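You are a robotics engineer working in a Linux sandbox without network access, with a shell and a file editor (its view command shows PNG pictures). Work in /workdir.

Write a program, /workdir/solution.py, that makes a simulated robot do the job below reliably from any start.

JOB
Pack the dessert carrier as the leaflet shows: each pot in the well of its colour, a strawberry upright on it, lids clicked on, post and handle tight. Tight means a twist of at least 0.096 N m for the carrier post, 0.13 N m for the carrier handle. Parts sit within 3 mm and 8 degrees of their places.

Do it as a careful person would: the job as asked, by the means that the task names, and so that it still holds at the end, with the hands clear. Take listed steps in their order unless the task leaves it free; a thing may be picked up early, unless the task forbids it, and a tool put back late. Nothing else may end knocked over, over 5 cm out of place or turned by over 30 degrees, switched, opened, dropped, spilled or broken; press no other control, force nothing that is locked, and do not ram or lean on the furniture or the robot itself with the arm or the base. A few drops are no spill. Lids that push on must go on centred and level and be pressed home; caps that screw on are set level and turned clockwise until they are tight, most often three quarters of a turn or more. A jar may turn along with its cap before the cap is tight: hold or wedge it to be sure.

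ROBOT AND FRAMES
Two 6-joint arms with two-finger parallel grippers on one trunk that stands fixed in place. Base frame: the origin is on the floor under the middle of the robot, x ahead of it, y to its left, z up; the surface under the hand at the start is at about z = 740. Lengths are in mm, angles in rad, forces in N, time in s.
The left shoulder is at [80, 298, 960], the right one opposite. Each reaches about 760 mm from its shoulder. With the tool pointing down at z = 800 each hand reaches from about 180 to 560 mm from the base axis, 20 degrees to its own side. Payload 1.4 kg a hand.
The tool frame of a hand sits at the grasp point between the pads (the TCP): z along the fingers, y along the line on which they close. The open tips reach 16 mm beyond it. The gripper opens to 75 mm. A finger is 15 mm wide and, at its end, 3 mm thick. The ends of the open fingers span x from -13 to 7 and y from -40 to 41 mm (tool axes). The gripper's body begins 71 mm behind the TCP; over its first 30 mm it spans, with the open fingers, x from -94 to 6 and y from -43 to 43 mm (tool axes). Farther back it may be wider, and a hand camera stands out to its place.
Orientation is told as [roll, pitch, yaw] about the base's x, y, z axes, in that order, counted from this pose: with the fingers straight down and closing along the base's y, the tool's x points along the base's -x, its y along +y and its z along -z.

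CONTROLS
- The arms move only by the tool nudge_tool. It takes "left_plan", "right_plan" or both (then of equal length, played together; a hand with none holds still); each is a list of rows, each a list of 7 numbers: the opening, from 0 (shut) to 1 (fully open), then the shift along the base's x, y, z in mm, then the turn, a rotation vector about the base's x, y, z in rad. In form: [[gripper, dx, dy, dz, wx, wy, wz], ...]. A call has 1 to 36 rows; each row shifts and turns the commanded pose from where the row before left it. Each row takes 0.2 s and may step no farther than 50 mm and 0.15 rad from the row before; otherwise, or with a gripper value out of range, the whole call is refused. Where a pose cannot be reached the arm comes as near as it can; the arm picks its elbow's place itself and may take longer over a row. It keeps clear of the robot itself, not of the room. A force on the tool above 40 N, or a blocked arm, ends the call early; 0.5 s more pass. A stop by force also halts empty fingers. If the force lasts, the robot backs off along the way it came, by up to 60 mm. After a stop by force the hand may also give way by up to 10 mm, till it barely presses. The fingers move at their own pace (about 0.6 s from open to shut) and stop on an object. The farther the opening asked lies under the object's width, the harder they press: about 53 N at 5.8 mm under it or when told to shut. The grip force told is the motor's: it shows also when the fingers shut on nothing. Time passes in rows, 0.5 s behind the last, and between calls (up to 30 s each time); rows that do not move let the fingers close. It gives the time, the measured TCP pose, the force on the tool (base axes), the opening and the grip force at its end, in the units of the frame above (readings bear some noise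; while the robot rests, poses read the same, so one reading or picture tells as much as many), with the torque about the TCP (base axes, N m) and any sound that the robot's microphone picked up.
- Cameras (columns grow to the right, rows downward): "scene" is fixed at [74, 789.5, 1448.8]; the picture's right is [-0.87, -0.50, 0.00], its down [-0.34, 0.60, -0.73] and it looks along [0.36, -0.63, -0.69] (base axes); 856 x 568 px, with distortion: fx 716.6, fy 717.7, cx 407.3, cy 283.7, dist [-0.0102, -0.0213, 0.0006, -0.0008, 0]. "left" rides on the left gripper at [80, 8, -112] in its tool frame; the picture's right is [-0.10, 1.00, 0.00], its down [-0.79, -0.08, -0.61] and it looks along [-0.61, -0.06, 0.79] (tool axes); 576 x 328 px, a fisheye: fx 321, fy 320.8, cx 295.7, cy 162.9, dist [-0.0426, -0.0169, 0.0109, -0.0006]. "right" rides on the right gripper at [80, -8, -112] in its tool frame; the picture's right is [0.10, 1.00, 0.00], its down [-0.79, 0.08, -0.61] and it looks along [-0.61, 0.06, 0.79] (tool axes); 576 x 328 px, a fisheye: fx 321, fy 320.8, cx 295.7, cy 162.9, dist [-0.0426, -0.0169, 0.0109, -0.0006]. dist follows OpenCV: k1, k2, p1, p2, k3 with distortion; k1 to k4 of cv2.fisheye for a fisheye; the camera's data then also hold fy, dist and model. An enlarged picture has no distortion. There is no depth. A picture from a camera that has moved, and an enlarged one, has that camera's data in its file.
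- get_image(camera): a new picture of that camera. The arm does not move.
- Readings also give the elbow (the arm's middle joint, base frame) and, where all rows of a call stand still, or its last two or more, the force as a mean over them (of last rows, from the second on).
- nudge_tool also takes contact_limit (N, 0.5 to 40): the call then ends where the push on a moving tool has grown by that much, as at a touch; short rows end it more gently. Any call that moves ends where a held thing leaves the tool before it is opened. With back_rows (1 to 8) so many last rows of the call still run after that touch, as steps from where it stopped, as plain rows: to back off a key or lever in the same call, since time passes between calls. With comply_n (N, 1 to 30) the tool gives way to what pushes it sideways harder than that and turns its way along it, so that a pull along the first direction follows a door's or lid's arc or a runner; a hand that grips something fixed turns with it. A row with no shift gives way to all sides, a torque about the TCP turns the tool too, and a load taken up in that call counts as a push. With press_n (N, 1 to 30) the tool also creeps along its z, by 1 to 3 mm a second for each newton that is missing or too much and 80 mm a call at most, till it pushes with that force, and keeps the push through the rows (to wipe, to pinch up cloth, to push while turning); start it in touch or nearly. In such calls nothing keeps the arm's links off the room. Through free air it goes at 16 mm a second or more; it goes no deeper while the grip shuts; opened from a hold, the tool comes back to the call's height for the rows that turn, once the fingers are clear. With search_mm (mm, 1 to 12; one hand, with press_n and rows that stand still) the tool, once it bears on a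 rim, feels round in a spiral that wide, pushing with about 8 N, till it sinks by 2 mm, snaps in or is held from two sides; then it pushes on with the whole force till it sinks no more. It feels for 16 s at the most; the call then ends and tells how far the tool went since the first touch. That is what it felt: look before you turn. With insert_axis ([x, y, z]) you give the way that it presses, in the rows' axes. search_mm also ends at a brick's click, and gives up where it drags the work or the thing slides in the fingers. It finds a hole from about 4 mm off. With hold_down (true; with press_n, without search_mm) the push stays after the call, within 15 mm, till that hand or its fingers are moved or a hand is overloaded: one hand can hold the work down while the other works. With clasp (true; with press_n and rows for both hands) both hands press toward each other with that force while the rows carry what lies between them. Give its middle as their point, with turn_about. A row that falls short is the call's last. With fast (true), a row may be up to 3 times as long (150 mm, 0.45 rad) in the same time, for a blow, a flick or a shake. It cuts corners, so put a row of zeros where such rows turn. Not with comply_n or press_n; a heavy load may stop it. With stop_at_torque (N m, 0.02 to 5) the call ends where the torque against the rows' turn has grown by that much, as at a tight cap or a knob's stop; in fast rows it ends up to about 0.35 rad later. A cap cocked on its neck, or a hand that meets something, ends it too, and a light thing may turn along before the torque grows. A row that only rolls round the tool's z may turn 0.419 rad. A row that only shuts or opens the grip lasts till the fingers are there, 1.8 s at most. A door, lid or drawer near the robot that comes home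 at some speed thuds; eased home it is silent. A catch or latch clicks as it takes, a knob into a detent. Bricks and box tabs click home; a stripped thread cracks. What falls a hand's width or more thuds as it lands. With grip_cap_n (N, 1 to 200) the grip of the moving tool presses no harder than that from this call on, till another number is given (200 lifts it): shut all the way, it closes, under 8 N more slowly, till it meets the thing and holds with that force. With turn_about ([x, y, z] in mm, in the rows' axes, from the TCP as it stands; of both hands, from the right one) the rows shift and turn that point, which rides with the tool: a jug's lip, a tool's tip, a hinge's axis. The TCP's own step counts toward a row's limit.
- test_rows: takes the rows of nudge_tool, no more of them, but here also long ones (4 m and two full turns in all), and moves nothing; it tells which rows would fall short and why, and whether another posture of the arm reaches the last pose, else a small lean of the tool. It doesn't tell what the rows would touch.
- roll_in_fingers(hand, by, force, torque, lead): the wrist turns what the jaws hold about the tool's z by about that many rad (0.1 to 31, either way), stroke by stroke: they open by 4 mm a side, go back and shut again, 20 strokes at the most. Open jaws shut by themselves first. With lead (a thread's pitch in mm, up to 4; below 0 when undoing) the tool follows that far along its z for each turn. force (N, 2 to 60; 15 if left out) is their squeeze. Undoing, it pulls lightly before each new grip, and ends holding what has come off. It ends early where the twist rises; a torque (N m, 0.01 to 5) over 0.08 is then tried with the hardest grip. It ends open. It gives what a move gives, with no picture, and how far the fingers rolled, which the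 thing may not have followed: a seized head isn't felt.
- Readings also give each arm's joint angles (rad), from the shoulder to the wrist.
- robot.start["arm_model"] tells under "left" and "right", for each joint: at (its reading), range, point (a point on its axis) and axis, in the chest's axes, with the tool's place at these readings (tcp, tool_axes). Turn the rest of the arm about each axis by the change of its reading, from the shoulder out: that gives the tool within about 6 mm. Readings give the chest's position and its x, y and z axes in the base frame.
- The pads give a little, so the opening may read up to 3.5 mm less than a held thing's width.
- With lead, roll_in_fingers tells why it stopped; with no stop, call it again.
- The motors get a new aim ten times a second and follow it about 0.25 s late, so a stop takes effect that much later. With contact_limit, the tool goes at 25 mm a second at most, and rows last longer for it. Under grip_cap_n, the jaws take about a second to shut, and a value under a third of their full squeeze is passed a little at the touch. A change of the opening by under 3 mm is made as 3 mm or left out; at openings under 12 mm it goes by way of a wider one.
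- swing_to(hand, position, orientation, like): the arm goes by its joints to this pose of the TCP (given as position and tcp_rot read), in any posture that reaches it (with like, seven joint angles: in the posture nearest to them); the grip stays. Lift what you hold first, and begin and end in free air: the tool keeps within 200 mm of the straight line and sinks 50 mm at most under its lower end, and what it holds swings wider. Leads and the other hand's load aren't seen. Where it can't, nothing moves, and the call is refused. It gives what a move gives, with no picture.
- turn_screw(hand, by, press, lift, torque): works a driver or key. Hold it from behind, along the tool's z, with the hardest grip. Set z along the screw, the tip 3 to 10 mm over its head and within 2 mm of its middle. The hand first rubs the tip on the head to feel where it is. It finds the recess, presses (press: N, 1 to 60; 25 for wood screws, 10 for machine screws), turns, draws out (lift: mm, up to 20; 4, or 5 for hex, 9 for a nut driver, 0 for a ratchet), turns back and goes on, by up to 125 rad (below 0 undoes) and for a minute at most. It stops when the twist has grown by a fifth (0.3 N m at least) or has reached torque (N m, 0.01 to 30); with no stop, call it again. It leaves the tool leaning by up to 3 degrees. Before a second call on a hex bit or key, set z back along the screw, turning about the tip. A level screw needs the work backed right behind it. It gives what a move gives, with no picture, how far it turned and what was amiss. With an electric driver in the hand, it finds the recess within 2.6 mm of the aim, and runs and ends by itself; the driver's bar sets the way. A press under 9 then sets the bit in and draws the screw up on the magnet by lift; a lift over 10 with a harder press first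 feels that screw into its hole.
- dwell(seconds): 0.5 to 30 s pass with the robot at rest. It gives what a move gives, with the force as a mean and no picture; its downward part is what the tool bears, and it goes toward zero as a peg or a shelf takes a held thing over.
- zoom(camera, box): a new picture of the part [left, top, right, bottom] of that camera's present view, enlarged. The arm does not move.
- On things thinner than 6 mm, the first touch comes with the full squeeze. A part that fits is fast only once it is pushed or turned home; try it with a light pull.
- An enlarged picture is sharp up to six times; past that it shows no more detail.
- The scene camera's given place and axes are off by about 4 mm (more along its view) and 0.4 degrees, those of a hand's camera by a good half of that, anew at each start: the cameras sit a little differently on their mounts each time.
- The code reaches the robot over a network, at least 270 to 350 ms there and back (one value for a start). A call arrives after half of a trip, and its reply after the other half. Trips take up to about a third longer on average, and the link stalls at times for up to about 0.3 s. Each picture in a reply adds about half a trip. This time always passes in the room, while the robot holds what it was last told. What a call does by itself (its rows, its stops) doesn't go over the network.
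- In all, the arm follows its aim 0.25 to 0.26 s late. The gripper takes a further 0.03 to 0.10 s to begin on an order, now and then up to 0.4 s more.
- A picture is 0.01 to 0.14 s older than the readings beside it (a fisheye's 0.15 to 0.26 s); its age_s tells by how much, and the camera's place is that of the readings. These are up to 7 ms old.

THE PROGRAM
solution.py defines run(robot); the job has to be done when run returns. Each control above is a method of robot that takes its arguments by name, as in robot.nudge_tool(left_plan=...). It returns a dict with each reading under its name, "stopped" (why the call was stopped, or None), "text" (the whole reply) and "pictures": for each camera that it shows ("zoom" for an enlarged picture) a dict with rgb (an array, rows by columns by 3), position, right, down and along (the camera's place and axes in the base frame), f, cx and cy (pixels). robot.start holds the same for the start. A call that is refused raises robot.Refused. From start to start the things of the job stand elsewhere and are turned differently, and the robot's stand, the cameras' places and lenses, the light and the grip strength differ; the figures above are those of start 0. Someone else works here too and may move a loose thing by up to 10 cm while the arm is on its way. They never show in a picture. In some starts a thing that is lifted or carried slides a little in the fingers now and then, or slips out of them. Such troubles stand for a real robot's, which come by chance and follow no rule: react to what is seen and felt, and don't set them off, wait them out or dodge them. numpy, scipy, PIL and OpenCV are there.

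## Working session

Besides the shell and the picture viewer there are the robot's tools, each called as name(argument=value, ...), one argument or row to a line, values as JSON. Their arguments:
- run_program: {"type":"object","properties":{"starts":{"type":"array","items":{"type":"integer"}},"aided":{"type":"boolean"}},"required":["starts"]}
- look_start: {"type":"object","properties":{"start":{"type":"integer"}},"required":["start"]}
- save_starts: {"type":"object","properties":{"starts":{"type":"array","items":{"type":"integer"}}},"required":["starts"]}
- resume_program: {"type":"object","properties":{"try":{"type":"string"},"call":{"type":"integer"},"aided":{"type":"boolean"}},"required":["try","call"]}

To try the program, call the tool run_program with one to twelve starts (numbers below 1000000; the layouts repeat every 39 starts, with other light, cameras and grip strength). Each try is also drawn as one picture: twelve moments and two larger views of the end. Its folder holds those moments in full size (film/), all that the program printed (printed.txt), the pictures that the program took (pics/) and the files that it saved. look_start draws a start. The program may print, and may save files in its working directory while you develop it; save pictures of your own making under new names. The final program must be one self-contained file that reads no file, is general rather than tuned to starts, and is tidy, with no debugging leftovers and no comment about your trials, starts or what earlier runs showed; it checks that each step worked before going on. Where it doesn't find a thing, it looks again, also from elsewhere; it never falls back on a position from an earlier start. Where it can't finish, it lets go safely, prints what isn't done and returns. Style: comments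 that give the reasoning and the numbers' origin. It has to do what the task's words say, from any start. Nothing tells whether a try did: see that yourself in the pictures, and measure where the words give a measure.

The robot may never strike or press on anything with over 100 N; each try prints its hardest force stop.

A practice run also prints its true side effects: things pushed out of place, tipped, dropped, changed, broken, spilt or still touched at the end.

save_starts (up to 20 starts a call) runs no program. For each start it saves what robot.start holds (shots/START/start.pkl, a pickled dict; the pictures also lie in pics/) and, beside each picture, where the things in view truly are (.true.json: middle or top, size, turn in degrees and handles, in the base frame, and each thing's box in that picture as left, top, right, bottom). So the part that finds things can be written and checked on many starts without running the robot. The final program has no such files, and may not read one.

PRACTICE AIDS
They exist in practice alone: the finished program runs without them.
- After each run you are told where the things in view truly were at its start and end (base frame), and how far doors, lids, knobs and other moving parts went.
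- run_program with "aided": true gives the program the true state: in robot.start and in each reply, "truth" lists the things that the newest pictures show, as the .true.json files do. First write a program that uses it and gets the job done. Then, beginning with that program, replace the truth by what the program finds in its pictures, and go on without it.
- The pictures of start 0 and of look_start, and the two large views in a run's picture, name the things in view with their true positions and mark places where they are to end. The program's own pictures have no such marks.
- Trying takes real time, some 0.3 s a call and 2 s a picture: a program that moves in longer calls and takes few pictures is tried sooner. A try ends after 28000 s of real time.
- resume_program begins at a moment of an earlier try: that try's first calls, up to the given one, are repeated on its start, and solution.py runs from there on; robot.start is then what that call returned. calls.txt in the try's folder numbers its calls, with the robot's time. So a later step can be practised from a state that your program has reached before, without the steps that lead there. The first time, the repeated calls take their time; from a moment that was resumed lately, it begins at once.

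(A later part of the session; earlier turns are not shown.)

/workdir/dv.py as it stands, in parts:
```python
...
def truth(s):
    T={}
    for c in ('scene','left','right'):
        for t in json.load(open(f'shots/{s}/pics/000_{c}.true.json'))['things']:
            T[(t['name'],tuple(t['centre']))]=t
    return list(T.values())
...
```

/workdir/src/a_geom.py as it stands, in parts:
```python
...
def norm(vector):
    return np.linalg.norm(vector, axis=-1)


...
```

View /workdir/v/a.png

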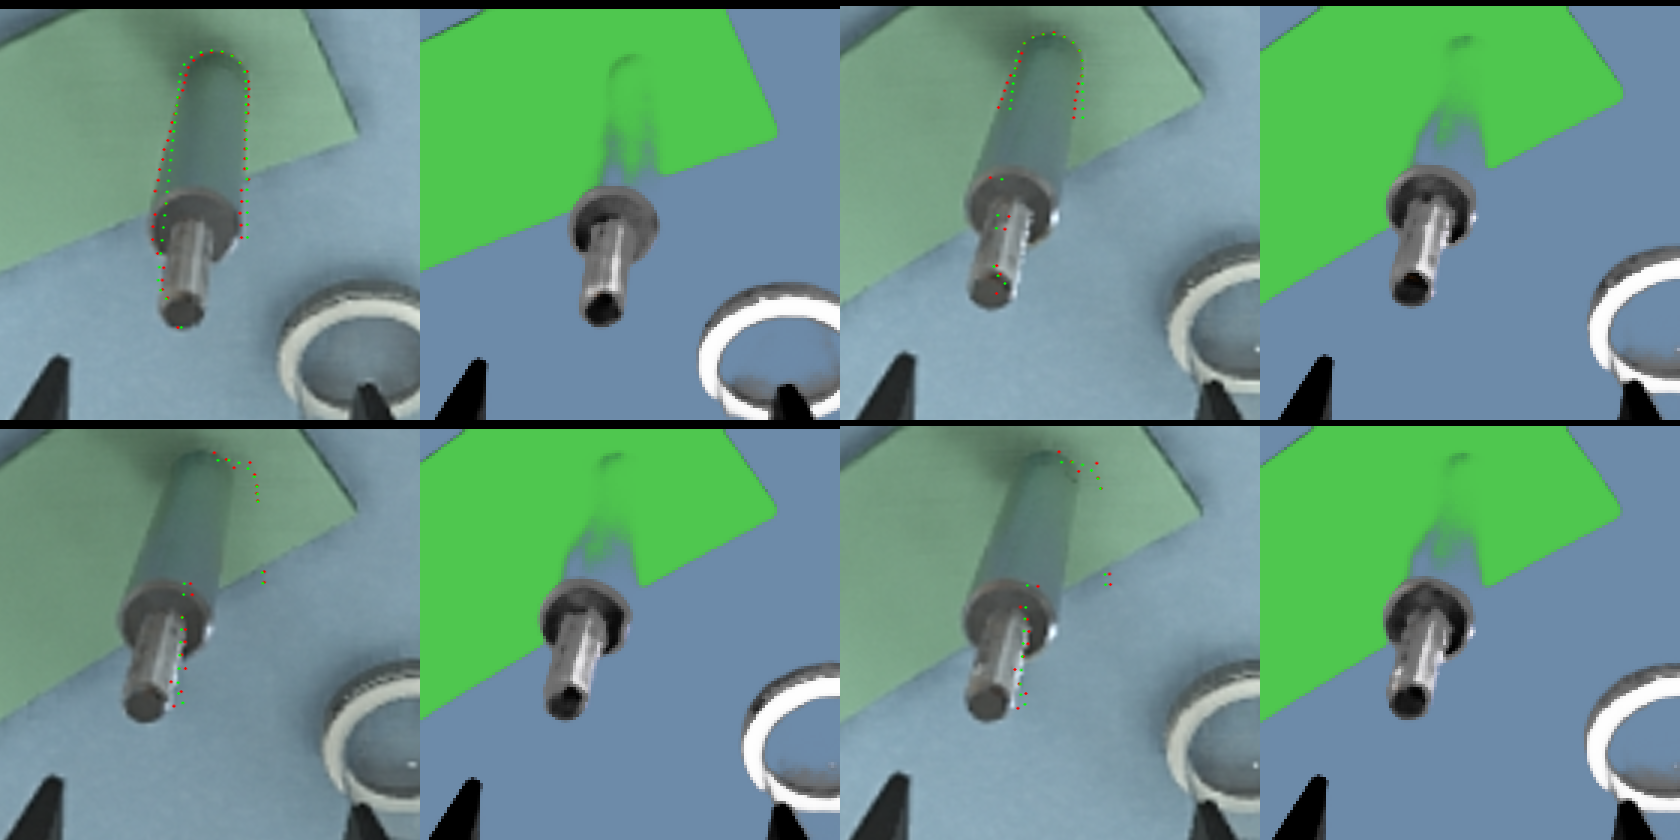

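```bash
cd /workdir && cat dv.py && python3 - <<'E'
import dv
for s in range(39):
    try: T=dv.truth(s)
    except Exception as e: print(s,e); continue
    for t in T:
        if s==1 and t['name'] in('carrier post','drying board'): print(t)
    print(s,[(t['name'][-8:],{k:v for k,v in t.items() if 'tilt' in k or 'lean' in k}) for t in T if any('tilt' in k or 'lean' in k for k in t)],[ (t['size'],t['centre'][2]) for t in T if t['name']=='carrier post'],[t['centre'][2] for t in T if t['name']=='carrier handle'])
E
```

```text
import json,pickle,numpy as np,cv2
def truth(s):
    T={}
    for c in ('scene','left','right'):
        for t in json.load(open(f'shots/{s}/pics/000_{c}.true.json'))['things']:
            T[(t['name'],tuple(t['centre']))]=t
    return list(T.values())
def start(s): return pickle.load(open(f'shots/{s}/start.pkl','rb'))
def proj(p,X):
    X=np.asarray(X,float)-np.array(p['position'])
    x,y,z=X@np.array(p['right']),X@np.array(p['down']),X@np.array(p['along'])
    m=p.get('model'); d=p.get('dist')
    if m=='fisheye':
        r=np.hypot(x,y); th=np.arctan2(r,z); t2=th*th
        k=th*(1+t2*(d[0]+t2*(d[1]+t2*(d[2]+t2*d[3]))))/np.maximum(r,1e-9); u,v=x*k,y*k
    else:
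        u,v=x/z,y/z
        if m:
            r2=u*u+v*v; k=1+r2*(d[0]+r2*(d[1]+r2*d[4]))
            u,v=u*k+2*d[2]*u*v+d[3]*(r2+2*u*u),v*k+d[2]*(r2+2*v*v)+2*d[3]*u*v
    return np.stack([p['cx']+p['f']*u,p['cy']+p.get('fy',p['f'])*v],-1)
def top(p,z=740,x0=100,x1=950,y0=-800,y1=800,res=2.5):
    xs=np.arange(x1,x0,-res); ys=np.arange(y1,y0,-res)
    G=np.stack(list(np.meshgrid(xs,ys,indexing='ij'))+[np.full((len(xs),len(ys)),z)],-1)
    uv=proj(p,G).astype(np.float32)
    return cv2.remap(p['rgb'][...,::-1].copy(),uv[...,0],uv[...,1],cv2.INTER_LINEAR)
0 [('ier base', {'tilt': 0}), ('luff pot', {'tilt': 0}), ('rawberry', {'tilt': 0}), ('luff pot', {'tilt': 0}), ('rawberry', {'tilt': 0}), ('luff pot', {'tilt': 0}), ('rawberry', {'tilt': 0}), ('luff pot', {'tilt': 0}), ('rawberry', {'tilt': 0}), ('ool pack', {'tilt': 0}), ('per disc', {'tilt': 0}), ('dome lid', {'tilt': 0}), ('dome lid', {'tilt': 0}), ('dome lid', {'tilt': 0}), ('dome lid', {'tilt': 0}), ('ier post', {'tilt': 0})] [([18.0, 18.0, 121.0], 808.0)] []
{'name': 'carrier post', 'centre': [244.0, -271.0, 808.0], 'size': [18.0, 18.0, 121.0], 'yaw': -89.0, 'tilt': 0, 'foot_top_z': [748.0, 869.0], 'box': [81, -5, 146, 36]}
1 [('ier base', {'tilt': 0}), ('luff pot', {'tilt': 0}), ('rawberry', {'tilt': 0}), ('luff pot', {'tilt': 0}), ('rawberry', {'tilt': 0}), ('luff pot', {'tilt': 0}), ('rawberry', {'tilt': 0}), ('luff pot', {'tilt': 0}), ('rawberry', {'tilt': 0}), ('ool pack', {'tilt': 0}), ('per disc', {'tilt': 0}), ('dome lid', {'tilt': 0}), ('dome lid', {'tilt': 0}), ('dome lid', {'tilt': 0}), ('dome lid', {'tilt': 0}), ('ier post', {'tilt': 0})] [([18.0, 18.0, 121.0], 808.0)] []
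2 [('ier base', {'tilt': 0}), ('luff pot', {'tilt': 0}), ('rawberry', {'tilt': 0}), ('luff pot', {'tilt': 0}), ('rawberry', {'tilt': 0}), ('luff pot', {'tilt': 0}), ('rawberry', {'tilt': 0}), ('luff pot', {'tilt': 0}), ('rawberry', {'tilt': 0}), ('ool pack', {'tilt': 0}), ('per disc', {'tilt': 0}), ('dome lid', {'tilt': 0}), ('dome lid', {'tilt': 0}), ('dome lid', {'tilt': 0}), ('dome lid', {'tilt': 0}), ('ier post', {'tilt': 0})] [([18.0, 18.0, 121.0], 808.0)] []
3 [('ier base', {'tilt': 0}), ('luff pot', {'tilt': 0}), ('rawberry', {'tilt': 0}), ('luff pot', {'tilt': 0}), ('rawberry', {'tilt': 0}), ('luff pot', {'tilt': 0}), ('rawberry', {'tilt': 0}), ('luff pot', {'tilt': 0}), ('rawberry', {'tilt': 0}), ('ool pack', {'tilt': 0}), ('per disc', {'tilt': 0}), ('dome lid', {'tilt': 0}), ('dome lid', {'tilt': 0}), ('dome lid', {'tilt': 0}), ('dome lid', {'tilt': 0}), ('ier post', {'tilt': 0})] [([18.0, 18.0, 121.0], 808.0)] []
4 [('ier base', {'tilt': 0}), ('luff pot', {'tilt': 0}), ('rawberry', {'tilt': 0}), ('luff pot', {'tilt': 0}), ('rawberry', {'tilt': 0}), ('luff pot', {'tilt': 0}), ('rawberry', {'tilt': 0}), ('luff pot', {'tilt': 0}), ('rawberry', {'tilt': 0}), ('ool pack', {'tilt': 0}), ('per disc', {'tilt': 0}), ('dome lid', {'tilt': 0}), ('dome lid', {'tilt': 0}), ('dome lid', {'tilt': 0}), ('dome lid', {'tilt': 0}), ('ier post', {'tilt': 0})] [([18.0, 18.0, 121.0], 808.0)] []
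5 [('ier base', {'tilt': 0}), ('luff pot', {'tilt': 0}), ('rawberry', {'tilt': 0}), ('luff pot', {'tilt': 0}), ('rawberry', {'tilt': 0}), ('luff pot', {'tilt': 0}), ('rawberry', {'tilt': 0}), ('luff pot', {'tilt': 0}), ('rawberry', {'tilt': 121}), ('ool pack', {'tilt': 0}), ('per disc', {'tilt': 0}), ('dome lid', {'tilt': 0}), ('dome lid', {'tilt': 0}), ('dome lid', {'tilt': 0}), ('dome lid', {'tilt': 0}), ('ier post', {'tilt': 0})] [([18.0, 18.0, 121.0], 808.0)] []
6 [('ier base', {'tilt': 0}), ('luff pot', {'tilt': 0}), ('rawberry', {'tilt': 0}), ('luff pot', {'tilt': 0}), ('rawberry', {'tilt': 0}), ('luff pot', {'tilt': 0}), ('rawberry', {'tilt': 0}), ('luff pot', {'tilt': 0}), ('rawberry', {'tilt': 0}), ('ool pack', {'tilt': 0}), ('per disc', {'tilt': 0}), ('dome lid', {'tilt': 0}), ('dome lid', {'tilt': 0}), ('dome lid', {'tilt': 0}), ('dome lid', {'tilt': 0}), ('ier post', {'tilt': 0})] [([18.0, 18.0, 121.0], 808.0)] []
7 [('ier base', {'tilt': 0}), ('luff pot', {'tilt': 0}), ('rawberry', {'tilt': 0}), ('luff pot', {'tilt': 0}), ('rawberry', {'tilt': 0}), ('luff pot', {'tilt': 0}), ('rawberry', {'tilt': 0}), ('luff pot', {'tilt': 0}), ('rawberry', {'tilt': 0}), ('ool pack', {'tilt': 0}), ('per disc', {'tilt': 0}), ('dome lid', {'tilt': 0}), ('dome lid', {'tilt': 0}), ('dome lid', {'tilt': 0}), ('dome lid', {'tilt': 0}), ('ier post', {'tilt': 0})] [([18.0, 18.0, 121.0], 808.0)] []
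8 [('ier base', {'tilt': 0}), ('luff pot', {'tilt': 0}), ('rawberry', {'tilt': 0}), ('luff pot', {'tilt': 0}), ('rawberry', {'tilt': 0}), ('luff pot', {'tilt': 0}), ('rawberry', {'tilt': 0}), ('luff pot', {'tilt': 0}), ('rawberry', {'tilt': 0}), ('ool pack', {'tilt': 0}), ('per disc', {'tilt': 0}), ('dome lid', {'tilt': 0}), ('dome lid', {'tilt': 0}), ('dome lid', {'tilt': 0}), ('dome lid', {'tilt': 0}), ('ier post', {'tilt': 0})] [([18.0, 18.0, 121.0], 808.0)] []
9 [('ier base', {'tilt': 0}), ('luff pot', {'tilt': 0}), ('rawberry', {'tilt': 0}), ('luff pot', {'tilt': 0}), ('rawberry', {'tilt': 0}), ('luff pot', {'tilt': 0}), ('rawberry', {'tilt': 0}), ('luff pot', {'tilt': 0}), ('rawberry', {'tilt': 0}), ('ool pack', {'tilt': 0}), ('per disc', {'tilt': 0}), ('dome lid', {'tilt': 0}), ('dome lid', {'tilt': 0}), ('dome lid', {'tilt': 0}), ('dome lid', {'tilt': 0}), ('ier post', {'tilt': 0})] [([18.0, 18.0, 121.0], 808.0)] []
10 [('ier base', {'tilt': 0}), ('luff pot', {'tilt': 0}), ('rawberry', {'tilt': 0}), ('luff pot', {'tilt': 0}), ('rawberry', {'tilt': 0}), ('luff pot', {'tilt': 0}), ('rawberry', {'tilt': 0}), ('luff pot', {'tilt': 0}), ('rawberry', {'tilt': 0}), ('ool pack', {'tilt': 0}), ('per disc', {'tilt': 0}), ('dome lid', {'tilt': 0}), ('dome lid', {'tilt': 0}), ('dome lid', {'tilt': 0}), ('dome lid', {'tilt': 0}), ('ier post', {'tilt': 0})] [([18.0, 18.0, 121.0], 808.0)] []
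11 [('ier base', {'tilt': 0}), ('luff pot', {'tilt': 0}), ('rawberry', {'tilt': 0}), ('luff pot', {'tilt': 0}), ('rawberry', {'tilt': 0}), ('luff pot', {'tilt': 0}), ('rawberry', {'tilt': 0}), ('luff pot', {'tilt': 0}), ('rawberry', {'tilt': 0}), ('ool pack', {'tilt': 0}), ('per disc', {'tilt': 0}), ('dome lid', {'tilt': 0}), ('dome lid', {'tilt': 0}), ('dome lid', {'tilt': 0}), ('dome lid', {'tilt': 0}), ('ier post', {'tilt': 0})] [([18.0, 18.0, 121.0], 808.0)] []
12 [('ier base', {'tilt': 0}), ('luff pot', {'tilt': 0}), ('rawberry', {'tilt': 0}), ('luff pot', {'tilt': 0}), ('rawberry', {'tilt': 0}), ('luff pot', {'tilt': 0}), ('rawberry', {'tilt': 0}), ('luff pot', {'tilt': 0}), ('rawberry', {'tilt': 0}), ('ool pack', {'tilt': 0}), ('per disc', {'tilt': 0}), ('dome lid', {'tilt': 0}), ('dome lid', {'tilt': 0}), ('dome lid', {'tilt': 0}), ('dome lid', {'tilt': 0}), ('ier post', {'tilt': 0})] [([18.0, 18.0, 121.0], 808.0)] []
13 [('ier base', {'tilt': 0}), ('luff pot', {'tilt': 0}), ('rawberry', {'tilt': 0}), ('luff pot', {'tilt': 0}), ('rawberry', {'tilt': 0}), ('luff pot', {'tilt': 0}), ('rawberry', {'tilt': 0}), ('luff pot', {'tilt': 0}), ('rawberry', {'tilt': 0}), ('ool pack', {'tilt': 0}), ('per disc', {'tilt': 0}), ('dome lid', {'tilt': 0}), ('dome lid', {'tilt': 0}), ('dome lid', {'tilt': 0}), ('dome lid', {'tilt': 0}), ('ier post', {'tilt': 0})] [([18.0, 18.0, 121.0], 808.0)] []
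14 [('ier base', {'tilt': 0}), ('luff pot', {'tilt': 0}), ('rawberry', {'tilt': 0}), ('luff pot', {'tilt': 0}), ('rawberry', {'tilt': 0}), ('luff pot', {'tilt': 0}), ('rawberry', {'tilt': 0}), ('luff pot', {'tilt': 0}), ('rawberry', {'tilt': 0}), ('ool pack', {'tilt': 0}), ('per disc', {'tilt': 0}), ('dome lid', {'tilt': 0}), ('dome lid', {'tilt': 0}), ('dome lid', {'tilt': 0}), ('dome lid', {'tilt': 0}), ('ier post', {'tilt': 0})] [([18.0, 18.0, 121.0], 808.0)] []
15 [('ier base', {'tilt': 0}), ('luff pot', {'tilt': 0}), ('rawberry', {'tilt': 0}), ('luff pot', {'tilt': 0}), ('rawberry', {'tilt': 0}), ('luff pot', {'tilt': 0}), ('rawberry', {'tilt': 0}), ('luff pot', {'tilt': 0}), ('rawberry', {'tilt': 0}), ('ool pack', {'tilt': 0}), ('per disc', {'tilt': 0}), ('dome lid', {'tilt': 0}), ('dome lid', {'tilt': 0}), ('dome lid', {'tilt': 0}), ('dome lid', {'tilt': 0}), ('ier post', {'tilt': 0})] [([18.0, 18.0, 121.0], 808.0)] []
16 [('ier base', {'tilt': 0}), ('luff pot', {'tilt': 0}), ('rawberry', {'tilt': 0}), ('luff pot', {'tilt': 0}), ('rawberry', {'tilt': 0}), ('luff pot', {'tilt': 0}), ('rawberry', {'tilt': 0}), ('luff pot', {'tilt': 0}), ('rawberry', {'tilt': 0}), ('ool pack', {'tilt': 0}), ('per disc', {'tilt': 0}), ('dome lid', {'tilt': 0}), ('dome lid', {'tilt': 0}), ('dome lid', {'tilt': 0}), ('dome lid', {'tilt': 0}), ('ier post', {'tilt': 0})] [([18.0, 18.0, 121.0], 808.0)] []
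17 [('ier base', {'tilt': 0}), ('luff pot', {'tilt': 0}), ('rawberry', {'tilt': 0}), ('luff pot', {'tilt': 0}), ('rawberry', {'tilt': 0}), ('luff pot', {'tilt': 0}), ('rawberry', {'tilt': 0}), ('luff pot', {'tilt': 0}), ('rawberry', {'tilt': 0}), ('ool pack', {'tilt': 0}), ('per disc', {'tilt': 0}), ('dome lid', {'tilt': 0}), ('dome lid', {'tilt': 0}), ('dome lid', {'tilt': 0}), ('dome lid', {'tilt': 0}), ('ier post', {'tilt': 0})] [([18.0, 18.0, 121.0], 808.0)] []
18 [('ier base', {'tilt': 0}), ('luff pot', {'tilt': 0}), ('rawberry', {'tilt': 0}), ('luff pot', {'tilt': 0}), ('rawberry', {'tilt': 0}), ('luff pot', {'tilt': 0}), ('rawberry', {'tilt': 0}), ('luff pot', {'tilt': 0}), ('rawberry', {'tilt': 0}), ('ool pack', {'tilt': 0}), ('per disc', {'tilt': 0}), ('dome lid', {'tilt': 0}), ('dome lid', {'tilt': 0}), ('dome lid', {'tilt': 0}), ('dome lid', {'tilt': 0}), ('ier post', {'tilt': 0})] [([18.0, 18.0, 121.0], 808.0)] []
19 [('ier base', {'tilt': 0}), ('luff pot', {'tilt': 0}), ('rawberry', {'tilt': 0}), ('luff pot', {'tilt': 0}), ('rawberry', {'tilt': 0}), ('luff pot', {'tilt': 0}), ('rawberry', {'tilt': 0}), ('luff pot', {'tilt': 0}), ('rawberry', {'tilt': 0}), ('ool pack', {'tilt': 0}), ('per disc', {'tilt': 0}), ('dome lid', {'tilt': 0}), ('dome lid', {'tilt': 0}), ('dome lid', {'tilt': 0}), ('dome lid', {'tilt': 0}), ('ier post', {'tilt': 0})] [([18.0, 18.0, 121.0], 808.0)] []
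20 [('ier base', {'tilt': 0}), ('luff pot', {'tilt': 0}), ('rawberry', {'tilt': 0}), ('luff pot', {'tilt': 0}), ('rawberry', {'tilt': 0}), ('luff pot', {'tilt': 0}), ('rawberry', {'tilt': 0}), ('luff pot', {'tilt': 0}), ('rawberry', {'tilt': 0}), ('ool pack', {'tilt': 0}), ('per disc', {'tilt': 0}), ('dome lid', {'tilt': 0}), ('dome lid', {'tilt': 0}), ('dome lid', {'tilt': 0}), ('dome lid', {'tilt': 0}), ('ier post', {'tilt': 0})] [([18.0, 18.0, 121.0], 808.0)] []
21 [('ier base', {'tilt': 0}), ('luff pot', {'tilt': 0}), ('rawberry', {'tilt': 0}), ('luff pot', {'tilt': 0}), ('rawberry', {'tilt': 0}), ('luff pot', {'tilt': 0}), ('rawberry', {'tilt': 0}), ('luff pot', {'tilt': 0}), ('rawberry', {'tilt': 0}), ('ool pack', {'tilt': 0}), ('per disc', {'tilt': 0}), ('dome lid', {'tilt': 0}), ('dome lid', {'tilt': 0}), ('dome lid', {'tilt': 0}), ('dome lid', {'tilt': 0}), ('ier post', {'tilt': 0})] [([18.0, 18.0, 121.0], 808.0)] []
22 [('ier base', {'tilt': 0}), ('luff pot', {'tilt': 0}), ('rawberry', {'tilt': 0}), ('luff pot', {'tilt': 0}), ('rawberry', {'tilt': 0}), ('luff pot', {'tilt': 0}), ('rawberry', {'tilt': 0}), ('luff pot', {'tilt': 0}), ('rawberry', {'tilt': 0}), ('ool pack', {'tilt': 0}), ('per disc', {'tilt': 0}), ('dome lid', {'tilt': 0}), ('dome lid', {'tilt': 0}), ('dome lid', {'tilt': 0}), ('dome lid', {'tilt': 0}), ('ier post', {'tilt': 0})] [([18.0, 18.0, 121.0], 808.0)] []
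23 [('ier base', {'tilt': 0}), ('luff pot', {'tilt': 0}), ('rawberry', {'tilt': 0}), ('luff pot', {'tilt': 0}), ('rawberry', {'tilt': 0}), ('luff pot', {'tilt': 0}), ('rawberry', {'tilt': 0}), ('luff pot', {'tilt': 0}), ('rawberry', {'tilt': 0}), ('ool pack', {'tilt': 0}), ('per disc', {'tilt': 0}), ('dome lid', {'tilt': 0}), ('dome lid', {'tilt': 0}), ('dome lid', {'tilt': 0}), ('dome lid', {'tilt': 0}), ('ier post', {'tilt': 0})] [([18.0, 18.0, 121.0], 808.0)] []
24 [('ier base', {'tilt': 0}), ('luff pot', {'tilt': 0}), ('rawberry', {'tilt': 0}), ('luff pot', {'tilt': 0}), ('rawberry', {'tilt': 0}), ('luff pot', {'tilt': 0}), ('rawberry', {'tilt': 0}), ('luff pot', {'tilt': 0}), ('rawberry', {'tilt': 0}), ('ool pack', {'tilt': 0}), ('per disc', {'tilt': 0}), ('dome lid', {'tilt': 0}), ('dome lid', {'tilt': 0}), ('dome lid', {'tilt': 0}), ('dome lid', {'tilt': 0}), ('ier post', {'tilt': 0})] [([18.0, 18.0, 121.0], 808.0)] []
25 [('ier base', {'tilt': 0}), ('luff pot', {'tilt': 0}), ('rawberry', {'tilt': 0}), ('luff pot', {'tilt': 0}), ('rawberry', {'tilt': 0}), ('luff pot', {'tilt': 0}), ('rawberry', {'tilt': 0}), ('luff pot', {'tilt': 0}), ('rawberry', {'tilt': 0}), ('ool pack', {'tilt': 0}), ('per disc', {'tilt': 0}), ('dome lid', {'tilt': 0}), ('dome lid', {'tilt': 0}), ('dome lid', {'tilt': 0}), ('dome lid', {'tilt': 0}), ('ier post', {'tilt': 0})] [([18.0, 18.0, 121.0], 808.0)] []
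26 [('ier base', {'tilt': 0}), ('luff pot', {'tilt': 0}), ('rawberry', {'tilt': 0}), ('luff pot', {'tilt': 0}), ('rawberry', {'tilt': 0}), ('luff pot', {'tilt': 0}), ('rawberry', {'tilt': 0}), ('luff pot', {'tilt': 0}), ('rawberry', {'tilt': 0}), ('ool pack', {'tilt': 0}), ('per disc', {'tilt': 0}), ('dome lid', {'tilt': 0}), ('dome lid', {'tilt': 0}), ('dome lid', {'tilt': 0}), ('dome lid', {'tilt': 0}), ('ier post', {'tilt': 0})] [([18.0, 18.0, 121.0], 808.0)] []
27 [('ier base', {'tilt': 0}), ('luff pot', {'tilt': 0}), ('rawberry', {'tilt': 0}), ('luff pot', {'tilt': 0}), ('rawberry', {'tilt': 0}), ('luff pot', {'tilt': 0}), ('rawberry', {'tilt': 0}), ('luff pot', {'tilt': 0}), ('rawberry', {'tilt': 0}), ('ool pack', {'tilt': 0}), ('per disc', {'tilt': 0}), ('dome lid', {'tilt': 0}), ('dome lid', {'tilt': 0}), ('dome lid', {'tilt': 0}), ('dome lid', {'tilt': 0}), ('ier post', {'tilt': 0})] [([18.0, 18.0, 121.0], 808.0)] []
28 [('ier base', {'tilt': 0}), ('luff pot', {'tilt': 0}), ('rawberry', {'tilt': 0}), ('luff pot', {'tilt': 0}), ('rawberry', {'tilt': 0}), ('luff pot', {'tilt': 0}), ('rawberry', {'tilt': 0}), ('luff pot', {'tilt': 0}), ('rawberry', {'tilt': 0}), ('ool pack', {'tilt': 0}), ('per disc', {'tilt': 0}), ('dome lid', {'tilt': 0}), ('dome lid', {'tilt': 0}), ('dome lid', {'tilt': 0}), ('dome lid', {'tilt': 0}), ('ier post', {'tilt': 0})] [([18.0, 18.0, 121.0], 808.0)] []
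29 [('ier base', {'tilt': 0}), ('luff pot', {'tilt': 0}), ('rawberry', {'tilt': 0}), ('luff pot', {'tilt': 0}), ('rawberry', {'tilt': 0}), ('luff pot', {'tilt': 0}), ('rawberry', {'tilt': 0}), ('luff pot', {'tilt': 0}), ('rawberry', {'tilt': 0}), ('ool pack', {'tilt': 0}), ('per disc', {'tilt': 0}), ('dome lid', {'tilt': 0}), ('dome lid', {'tilt': 0}), ('dome lid', {'tilt': 0}), ('dome lid', {'tilt': 0}), ('ier post', {'tilt': 0})] [([18.0, 18.0, 121.0], 808.0)] []
30 [('ier base', {'tilt': 0}), ('luff pot', {'tilt': 0}), ('rawberry', {'tilt': 0}), ('luff pot', {'tilt': 0}), ('rawberry', {'tilt': 0}), ('luff pot', {'tilt': 0}), ('rawberry', {'tilt': 0}), ('luff pot', {'tilt': 0}), ('rawberry', {'tilt': 0}), ('ool pack', {'tilt': 0}), ('per disc', {'tilt': 0}), ('dome lid', {'tilt': 0}), ('dome lid', {'tilt': 0}), ('dome lid', {'tilt': 0}), ('dome lid', {'tilt': 0}), ('ier post', {'tilt': 0})] [([18.0, 18.0, 121.0], 808.0)] []
31 [('ier base', {'tilt': 0}), ('luff pot', {'tilt': 0}), ('rawberry', {'tilt': 0}), ('luff pot', {'tilt': 0}), ('rawberry', {'tilt': 0}), ('luff pot', {'tilt': 0}), ('rawberry', {'tilt': 0}), ('luff pot', {'tilt': 0}), ('rawberry', {'tilt': 0}), ('ool pack', {'tilt': 0}), ('per disc', {'tilt': 0}), ('dome lid', {'tilt': 0}), ('dome lid', {'tilt': 0}), ('dome lid', {'tilt': 0}), ('dome lid', {'tilt': 0}), ('ier post', {'tilt': 0})] [([18.0, 18.0, 121.0], 808.0)] []
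32 [('ier base', {'tilt': 0}), ('luff pot', {'tilt': 0}), ('rawberry', {'tilt': 0}), ('luff pot', {'tilt': 0}), ('rawberry', {'tilt': 0}), ('luff pot', {'tilt': 0}), ('rawberry', {'tilt': 0}), ('luff pot', {'tilt': 0}), ('rawberry', {'tilt': 0}), ('ool pack', {'tilt': 0}), ('per disc', {'tilt': 0}), ('dome lid', {'tilt': 0}), ('dome lid', {'tilt': 0}), ('dome lid', {'tilt': 0}), ('dome lid', {'tilt': 0}), ('ier post', {'tilt': 0})] [([18.0, 18.0, 121.0], 808.0)] []
33 [('ier base', {'tilt': 0}), ('luff pot', {'tilt': 0}), ('rawberry', {'tilt': 0}), ('luff pot', {'tilt': 0}), ('rawberry', {'tilt': 0}), ('luff pot', {'tilt': 0}), ('rawberry', {'tilt': 0}), ('luff pot', {'tilt': 0}), ('rawberry', {'tilt': 0}), ('ool pack', {'tilt': 0}), ('per disc', {'tilt': 0}), ('dome lid', {'tilt': 0}), ('dome lid', {'tilt': 0}), ('dome lid', {'tilt': 0}), ('dome lid', {'tilt': 0}), ('ier post', {'tilt': 0})] [([18.0, 18.0, 121.0], 808.0)] []
34 [('ier base', {'tilt': 0}), ('luff pot', {'tilt': 0}), ('rawberry', {'tilt': 0}), ('luff pot', {'tilt': 0}), ('rawberry', {'tilt': 0}), ('luff pot', {'tilt': 0}), ('rawberry', {'tilt': 0}), ('luff pot', {'tilt': 0}), ('rawberry', {'tilt': 0}), ('ool pack', {'tilt': 0}), ('per disc', {'tilt': 0}), ('dome lid', {'tilt': 0}), ('dome lid', {'tilt': 0}), ('dome lid', {'tilt': 0}), ('dome lid', {'tilt': 0}), ('ier post', {'tilt': 0})] [([18.0, 18.0, 121.0], 808.0)] []
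35 [('ier base', {'tilt': 0}), ('luff pot', {'tilt': 0}), ('rawberry', {'tilt': 0}), ('luff pot', {'tilt': 0}), ('rawberry', {'tilt': 0}), ('luff pot', {'tilt': 0}), ('rawberry', {'tilt': 0}), ('luff pot', {'tilt': 0}), ('rawberry', {'tilt': 0}), ('ool pack', {'tilt': 0}), ('per disc', {'tilt': 0}), ('dome lid', {'tilt': 0}), ('dome lid', {'tilt': 0}), ('dome lid', {'tilt': 0}), ('dome lid', {'tilt': 0}), ('ier post', {'tilt': 0})] [([18.0, 18.0, 121.0], 808.0)] []
36 [('ier base', {'tilt': 0}), ('luff pot', {'tilt': 0}), ('rawberry', {'tilt': 0}), ('luff pot', {'tilt': 0}), ('rawberry', {'tilt': 0}), ('luff pot', {'tilt': 0}), ('rawberry', {'tilt': 0}), ('luff pot', {'tilt': 0}), ('rawberry', {'tilt': 0}), ('ool pack', {'tilt': 0}), ('per disc', {'tilt': 0}), ('dome lid', {'tilt': 0}), ('dome lid', {'tilt': 0}), ('dome lid', {'tilt': 0}), ('dome lid', {'tilt': 0}), ('ier post', {'tilt': 0})] [([18.0, 18.0, 121.0], 808.0)] []
37 [('ier base', {'tilt': 0}), ('luff pot', {'tilt': 0}), ('rawberry', {'tilt': 0}), ('luff pot', {'tilt': 0}), ('rawberry', {'tilt': 0}), ('luff pot', {'tilt': 0}), ('rawberry', {'tilt': 0}), ('luff pot', {'tilt': 0}), ('rawberry', {'tilt': 0}), ('ool pack', {'tilt': 0}), ('per disc', {'tilt': 0}), ('dome lid', {'tilt': 0}), ('dome lid', {'tilt': 0}), ('dome lid', {'tilt': 0}), ('dome lid', {'tilt': 0}), ('ier post', {'tilt': 0})] [([18.0, 18.0, 121.0], 808.0)] []
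38 [('ier base', {'tilt': 0}), ('luff pot', {'tilt': 0}), ('rawberry', {'tilt': 0}), ('luff pot', {'tilt': 0}), ('rawberry', {'tilt': 0}), ('luff pot', {'tilt': 0}), ('rawberry', {'tilt': 0}), ('luff pot', {'tilt': 0}), ('rawberry', {'tilt': 0}), ('ool pack', {'tilt': 0}), ('per disc', {'tilt': 0}), ('dome lid', {'tilt': 0}), ('dome lid', {'tilt': 0}), ('dome lid', {'tilt': 0}), ('dome lid', {'tilt': 0}), ('ier post', {'tilt': 0})] [([18.0, 18.0, 121.0], 808.0)] []
```

save_starts(
  starts=[40,44,79,83,118,122,157,161,41,42,45,47,48,49,50,51,52,53,54,55],
)

```text
shots/40: start.pkl, pics/000_scene.true.json, pics/000_right.true.json, pics/000_left.true.json
shots/44: start.pkl, pics/000_scene.true.json, pics/000_right.true.json, pics/000_left.true.json
shots/79: start.pkl, pics/000_scene.true.json, pics/000_right.true.json, pics/000_left.true.json
shots/83: start.pkl, pics/000_scene.true.json, pics/000_right.true.json, pics/000_left.true.json
shots/118: start.pkl, pics/000_scene.true.json, pics/000_right.true.json, pics/000_left.true.json
shots/122: start.pkl, pics/000_scene.true.json, pics/000_right.true.json, pics/000_left.true.json
shots/157: start.pkl, pics/000_scene.true.json, pics/000_right.true.json, pics/000_left.true.json
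shots/161: start.pkl, pics/000_scene.true.json, pics/000_right.true.json, pics/000_left.true.json
shots/41: start.pkl, pics/000_scene.true.json, pics/000_right.true.json, pics/000_left.true.json
shots/42: start.pkl, pics/000_scene.true.json, pics/000_right.true.json, pics/000_left.true.json
shots/45: start.pkl, pics/000_scene.true.json, pics/000_right.true.json, pics/000_left.true.json
shots/47: start.pkl, pics/000_scene.true.json, pics/000_right.true.json, pics/000_left.true.json
shots/48: start.pkl, pics/000_scene.true.json, pics/000_right.true.json, pics/000_left.true.json
shots/49: start.pkl, pics/000_scene.true.json, pics/000_right.true.json, pics/000_left.true.json
shots/50: start.pkl, pics/000_scene.true.json, pics/000_right.true.json, pics/000_left.true.json
shots/51: start.pkl, pics/000_scene.true.json, pics/000_right.true.json, pics/000_left.true.json
shots/52: start.pkl, pics/000_scene.true.json, pics/000_right.true.json, pics/000_left.true.json
shots/53: start.pkl, pics/000_scene.true.json, pics/000_right.true.json, pics/000_left.true.json
shots/54: start.pkl, pics/000_scene.true.json, pics/000_right.true.json, pics/000_left.true.json
shots/55: start.pkl, pics/000_scene.true.json, pics/000_right.true.json, pics/000_left.true.json
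```

```bash
cd /workdir && cat > t_cmp.py <<'E'
import dv,os,numpy as np,sys
n=0
for s in sorted(int(x) for x in os.listdir('shots') if int(x)>=int(sys.argv[1])):
    A=dv.truth(s%39); out=[]; n+=1
    for t in dv.truth(s):
        c=[a for a in A if a['name']==t['name']]
        d=min([np.linalg.norm(np.subtract(a['centre'],t['centre'])) for a in c] or [0])
        if d>1.8 or t['tilt']: out.append((t['name'],t['centre'],round(d),t['tilt']))
    if out: print(s,s%39,out)
print(n)
E
python3 t_cmp.py 39
```

```text
40 1 [('carrier post', [242.0, -278.0, 809.0], 7, 9)]
44 5 [('small strawberry', [299.0, 314.0, 750.0], 0, 121)]
83 5 [('small strawberry', [299.0, 314.0, 750.0], 0, 121)]
118 1 [('carrier post', [246.0, -262.0, 809.0], 9, 9)]
122 5 [('small strawberry', [299.0, 314.0, 750.0], 0, 121)]
161 5 [('small strawberry', [299.0, 314.0, 750.0], 0, 121)]
20
```

save_starts(
  starts=[56,57,59,60,61,62,63,64,65,66,68,69,70,71,72,73,74,75,76,77],
)

```text
shots/56: start.pkl, pics/000_scene.true.json, pics/000_right.true.json, pics/000_left.true.json
shots/57: start.pkl, pics/000_scene.true.json, pics/000_right.true.json, pics/000_left.true.json
shots/59: start.pkl, pics/000_scene.true.json, pics/000_right.true.json, pics/000_left.true.json
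shots/60: start.pkl, pics/000_scene.true.json, pics/000_right.true.json, pics/000_left.true.json
shots/61: start.pkl, pics/000_scene.true.json, pics/000_right.true.json, pics/000_left.true.json
shots/62: start.pkl, pics/000_scene.true.json, pics/000_right.true.json, pics/000_left.true.json
shots/63: start.pkl, pics/000_scene.true.json, pics/000_right.true.json, pics/000_left.true.json
shots/64: start.pkl, pics/000_scene.true.json, pics/000_right.true.json, pics/000_left.true.json
shots/65: start.pkl, pics/000_scene.true.json, pics/000_right.true.json, pics/000_left.true.json
shots/66: start.pkl, pics/000_scene.true.json, pics/000_right.true.json, pics/000_left.true.json
shots/68: start.pkl, pics/000_scene.true.json, pics/000_right.true.json, pics/000_left.true.json
shots/69: start.pkl, pics/000_scene.true.json, pics/000_right.true.json, pics/000_left.true.json
shots/70: start.pkl, pics/000_scene.true.json, pics/000_right.true.json, pics/000_left.true.json
shots/71: start.pkl, pics/000_scene.true.json, pics/000_right.true.json, pics/000_left.true.json
shots/72: start.pkl, pics/000_scene.true.json, pics/000_right.true.json, pics/000_left.true.json
shots/73: start.pkl, pics/000_scene.true.json, pics/000_right.true.json, pics/000_left.true.json
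shots/74: start.pkl, pics/000_scene.true.json, pics/000_right.true.json, pics/000_left.true.json
shots/75: start.pkl, pics/000_scene.true.json, pics/000_right.true.json, pics/000_left.true.json
shots/76: start.pkl, pics/000_scene.true.json, pics/000_right.true.json, pics/000_left.true.json
shots/77: start.pkl, pics/000_scene.true.json, pics/000_right.true.json, pics/000_left.true.json
```

save_starts(
  starts=[39,78,80,81,82,84,85,86,87,88,89,90,91,92,93,94,95,96,97,98],
)

```text
shots/39: start.pkl, pics/000_scene.true.json, pics/000_right.true.json, pics/000_left.true.json
shots/78: start.pkl, pics/000_scene.true.json, pics/000_right.true.json, pics/000_left.true.json
shots/80: start.pkl, pics/000_scene.true.json, pics/000_right.true.json, pics/000_left.true.json
shots/81: start.pkl, pics/000_scene.true.json, pics/000_right.true.json, pics/000_left.true.json
shots/82: start.pkl, pics/000_scene.true.json, pics/000_right.true.json, pics/000_left.true.json
shots/84: start.pkl, pics/000_scene.true.json, pics/000_right.true.json, pics/000_left.true.json
shots/85: start.pkl, pics/000_scene.true.json, pics/000_right.true.json, pics/000_left.true.json
shots/86: start.pkl, pics/000_scene.true.json, pics/000_right.true.json, pics/000_left.true.json
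shots/87: start.pkl, pics/000_scene.true.json, pics/000_right.true.json, pics/000_left.true.json
shots/88: start.pkl, pics/000_scene.true.json, pics/000_right.true.json, pics/000_left.true.json
shots/89: start.pkl, pics/000_scene.true.json, pics/000_right.true.json, pics/000_left.true.json
shots/90: start.pkl, pics/000_scene.true.json, pics/000_right.true.json, pics/000_left.true.json
shots/91: start.pkl, pics/000_scene.true.json, pics/000_right.true.json, pics/000_left.true.json
shots/92: start.pkl, pics/000_scene.true.json, pics/000_right.true.json, pics/000_left.true.json
shots/93: start.pkl, pics/000_scene.true.json, pics/000_right.true.json, pics/000_left.true.json
shots/94: start.pkl, pics/000_scene.true.json, pics/000_right.true.json, pics/000_left.true.json
shots/95: start.pkl, pics/000_scene.true.json, pics/000_right.true.json, pics/000_left.true.json
shots/96: start.pkl, pics/000_scene.true.json, pics/000_right.true.json, pics/000_left.true.json
shots/97: start.pkl, pics/000_scene.true.json, pics/000_right.true.json, pics/000_left.true.json
shots/98: start.pkl, pics/000_scene.true.json, pics/000_right.true.json, pics/000_left.true.json
```

save_starts(
  starts=[99,100,101,102,103,104,105,106,107,108,109,110,111,112,113,114,115,116,43,46],
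)

```text
shots/99: start.pkl, pics/000_scene.true.json, pics/000_right.true.json, pics/000_left.true.json
shots/100: start.pkl, pics/000_scene.true.json, pics/000_right.true.json, pics/000_left.true.json
shots/101: start.pkl, pics/000_scene.true.json, pics/000_right.true.json, pics/000_left.true.json
shots/102: start.pkl, pics/000_scene.true.json, pics/000_right.true.json, pics/000_left.true.json
shots/103: start.pkl, pics/000_scene.true.json, pics/000_right.true.json, pics/000_left.true.json
shots/104: start.pkl, pics/000_scene.true.json, pics/000_right.true.json, pics/000_left.true.json
shots/105: start.pkl, pics/000_scene.true.json, pics/000_right.true.json, pics/000_left.true.json
shots/106: start.pkl, pics/000_scene.true.json, pics/000_right.true.json, pics/000_left.true.json
shots/107: start.pkl, pics/000_scene.true.json, pics/000_right.true.json, pics/000_left.true.json
shots/108: start.pkl, pics/000_scene.true.json, pics/000_right.true.json, pics/000_left.true.json
shots/109: start.pkl, pics/000_scene.true.json, pics/000_right.true.json, pics/000_left.true.json
shots/110: start.pkl, pics/000_scene.true.json, pics/000_right.true.json, pics/000_left.true.json
shots/111: start.pkl, pics/000_scene.true.json, pics/000_right.true.json, pics/000_left.true.json
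shots/112: start.pkl, pics/000_scene.true.json, pics/000_right.true.json, pics/000_left.true.json
shots/113: start.pkl, pics/000_scene.true.json, pics/000_right.true.json, pics/000_left.true.json
shots/114: start.pkl, pics/000_scene.true.json, pics/000_right.true.json, pics/000_left.true.json
shots/115: start.pkl, pics/000_scene.true.json, pics/000_right.true.json, pics/000_left.true.json
shots/116: start.pkl, pics/000_scene.true.json, pics/000_right.true.json, pics/000_left.true.json
shots/43: start.pkl, pics/000_scene.true.json, pics/000_right.true.json, pics/000_left.true.json
shots/46: start.pkl, pics/000_scene.true.json, pics/000_right.true.json, pics/000_left.true.json
```

```bash
cd /workdir && python3 t_cmp.py 39; df -h . | tail -1
```

```text
40 1 [('carrier post', [242.0, -278.0, 809.0], 7, 9)]
44 5 [('small strawberry', [299.0, 314.0, 750.0], 0, 121)]
83 5 [('small strawberry', [299.0, 314.0, 750.0], 0, 121)]
118 1 [('carrier post', [246.0, -262.0, 809.0], 9, 9)]
122 5 [('small strawberry', [299.0, 314.0, 750.0], 0, 121)]
161 5 [('small strawberry', [299.0, 314.0, 750.0], 0, 121)]
80
/dev/vda        252G  6.2G   76G   8% /
```

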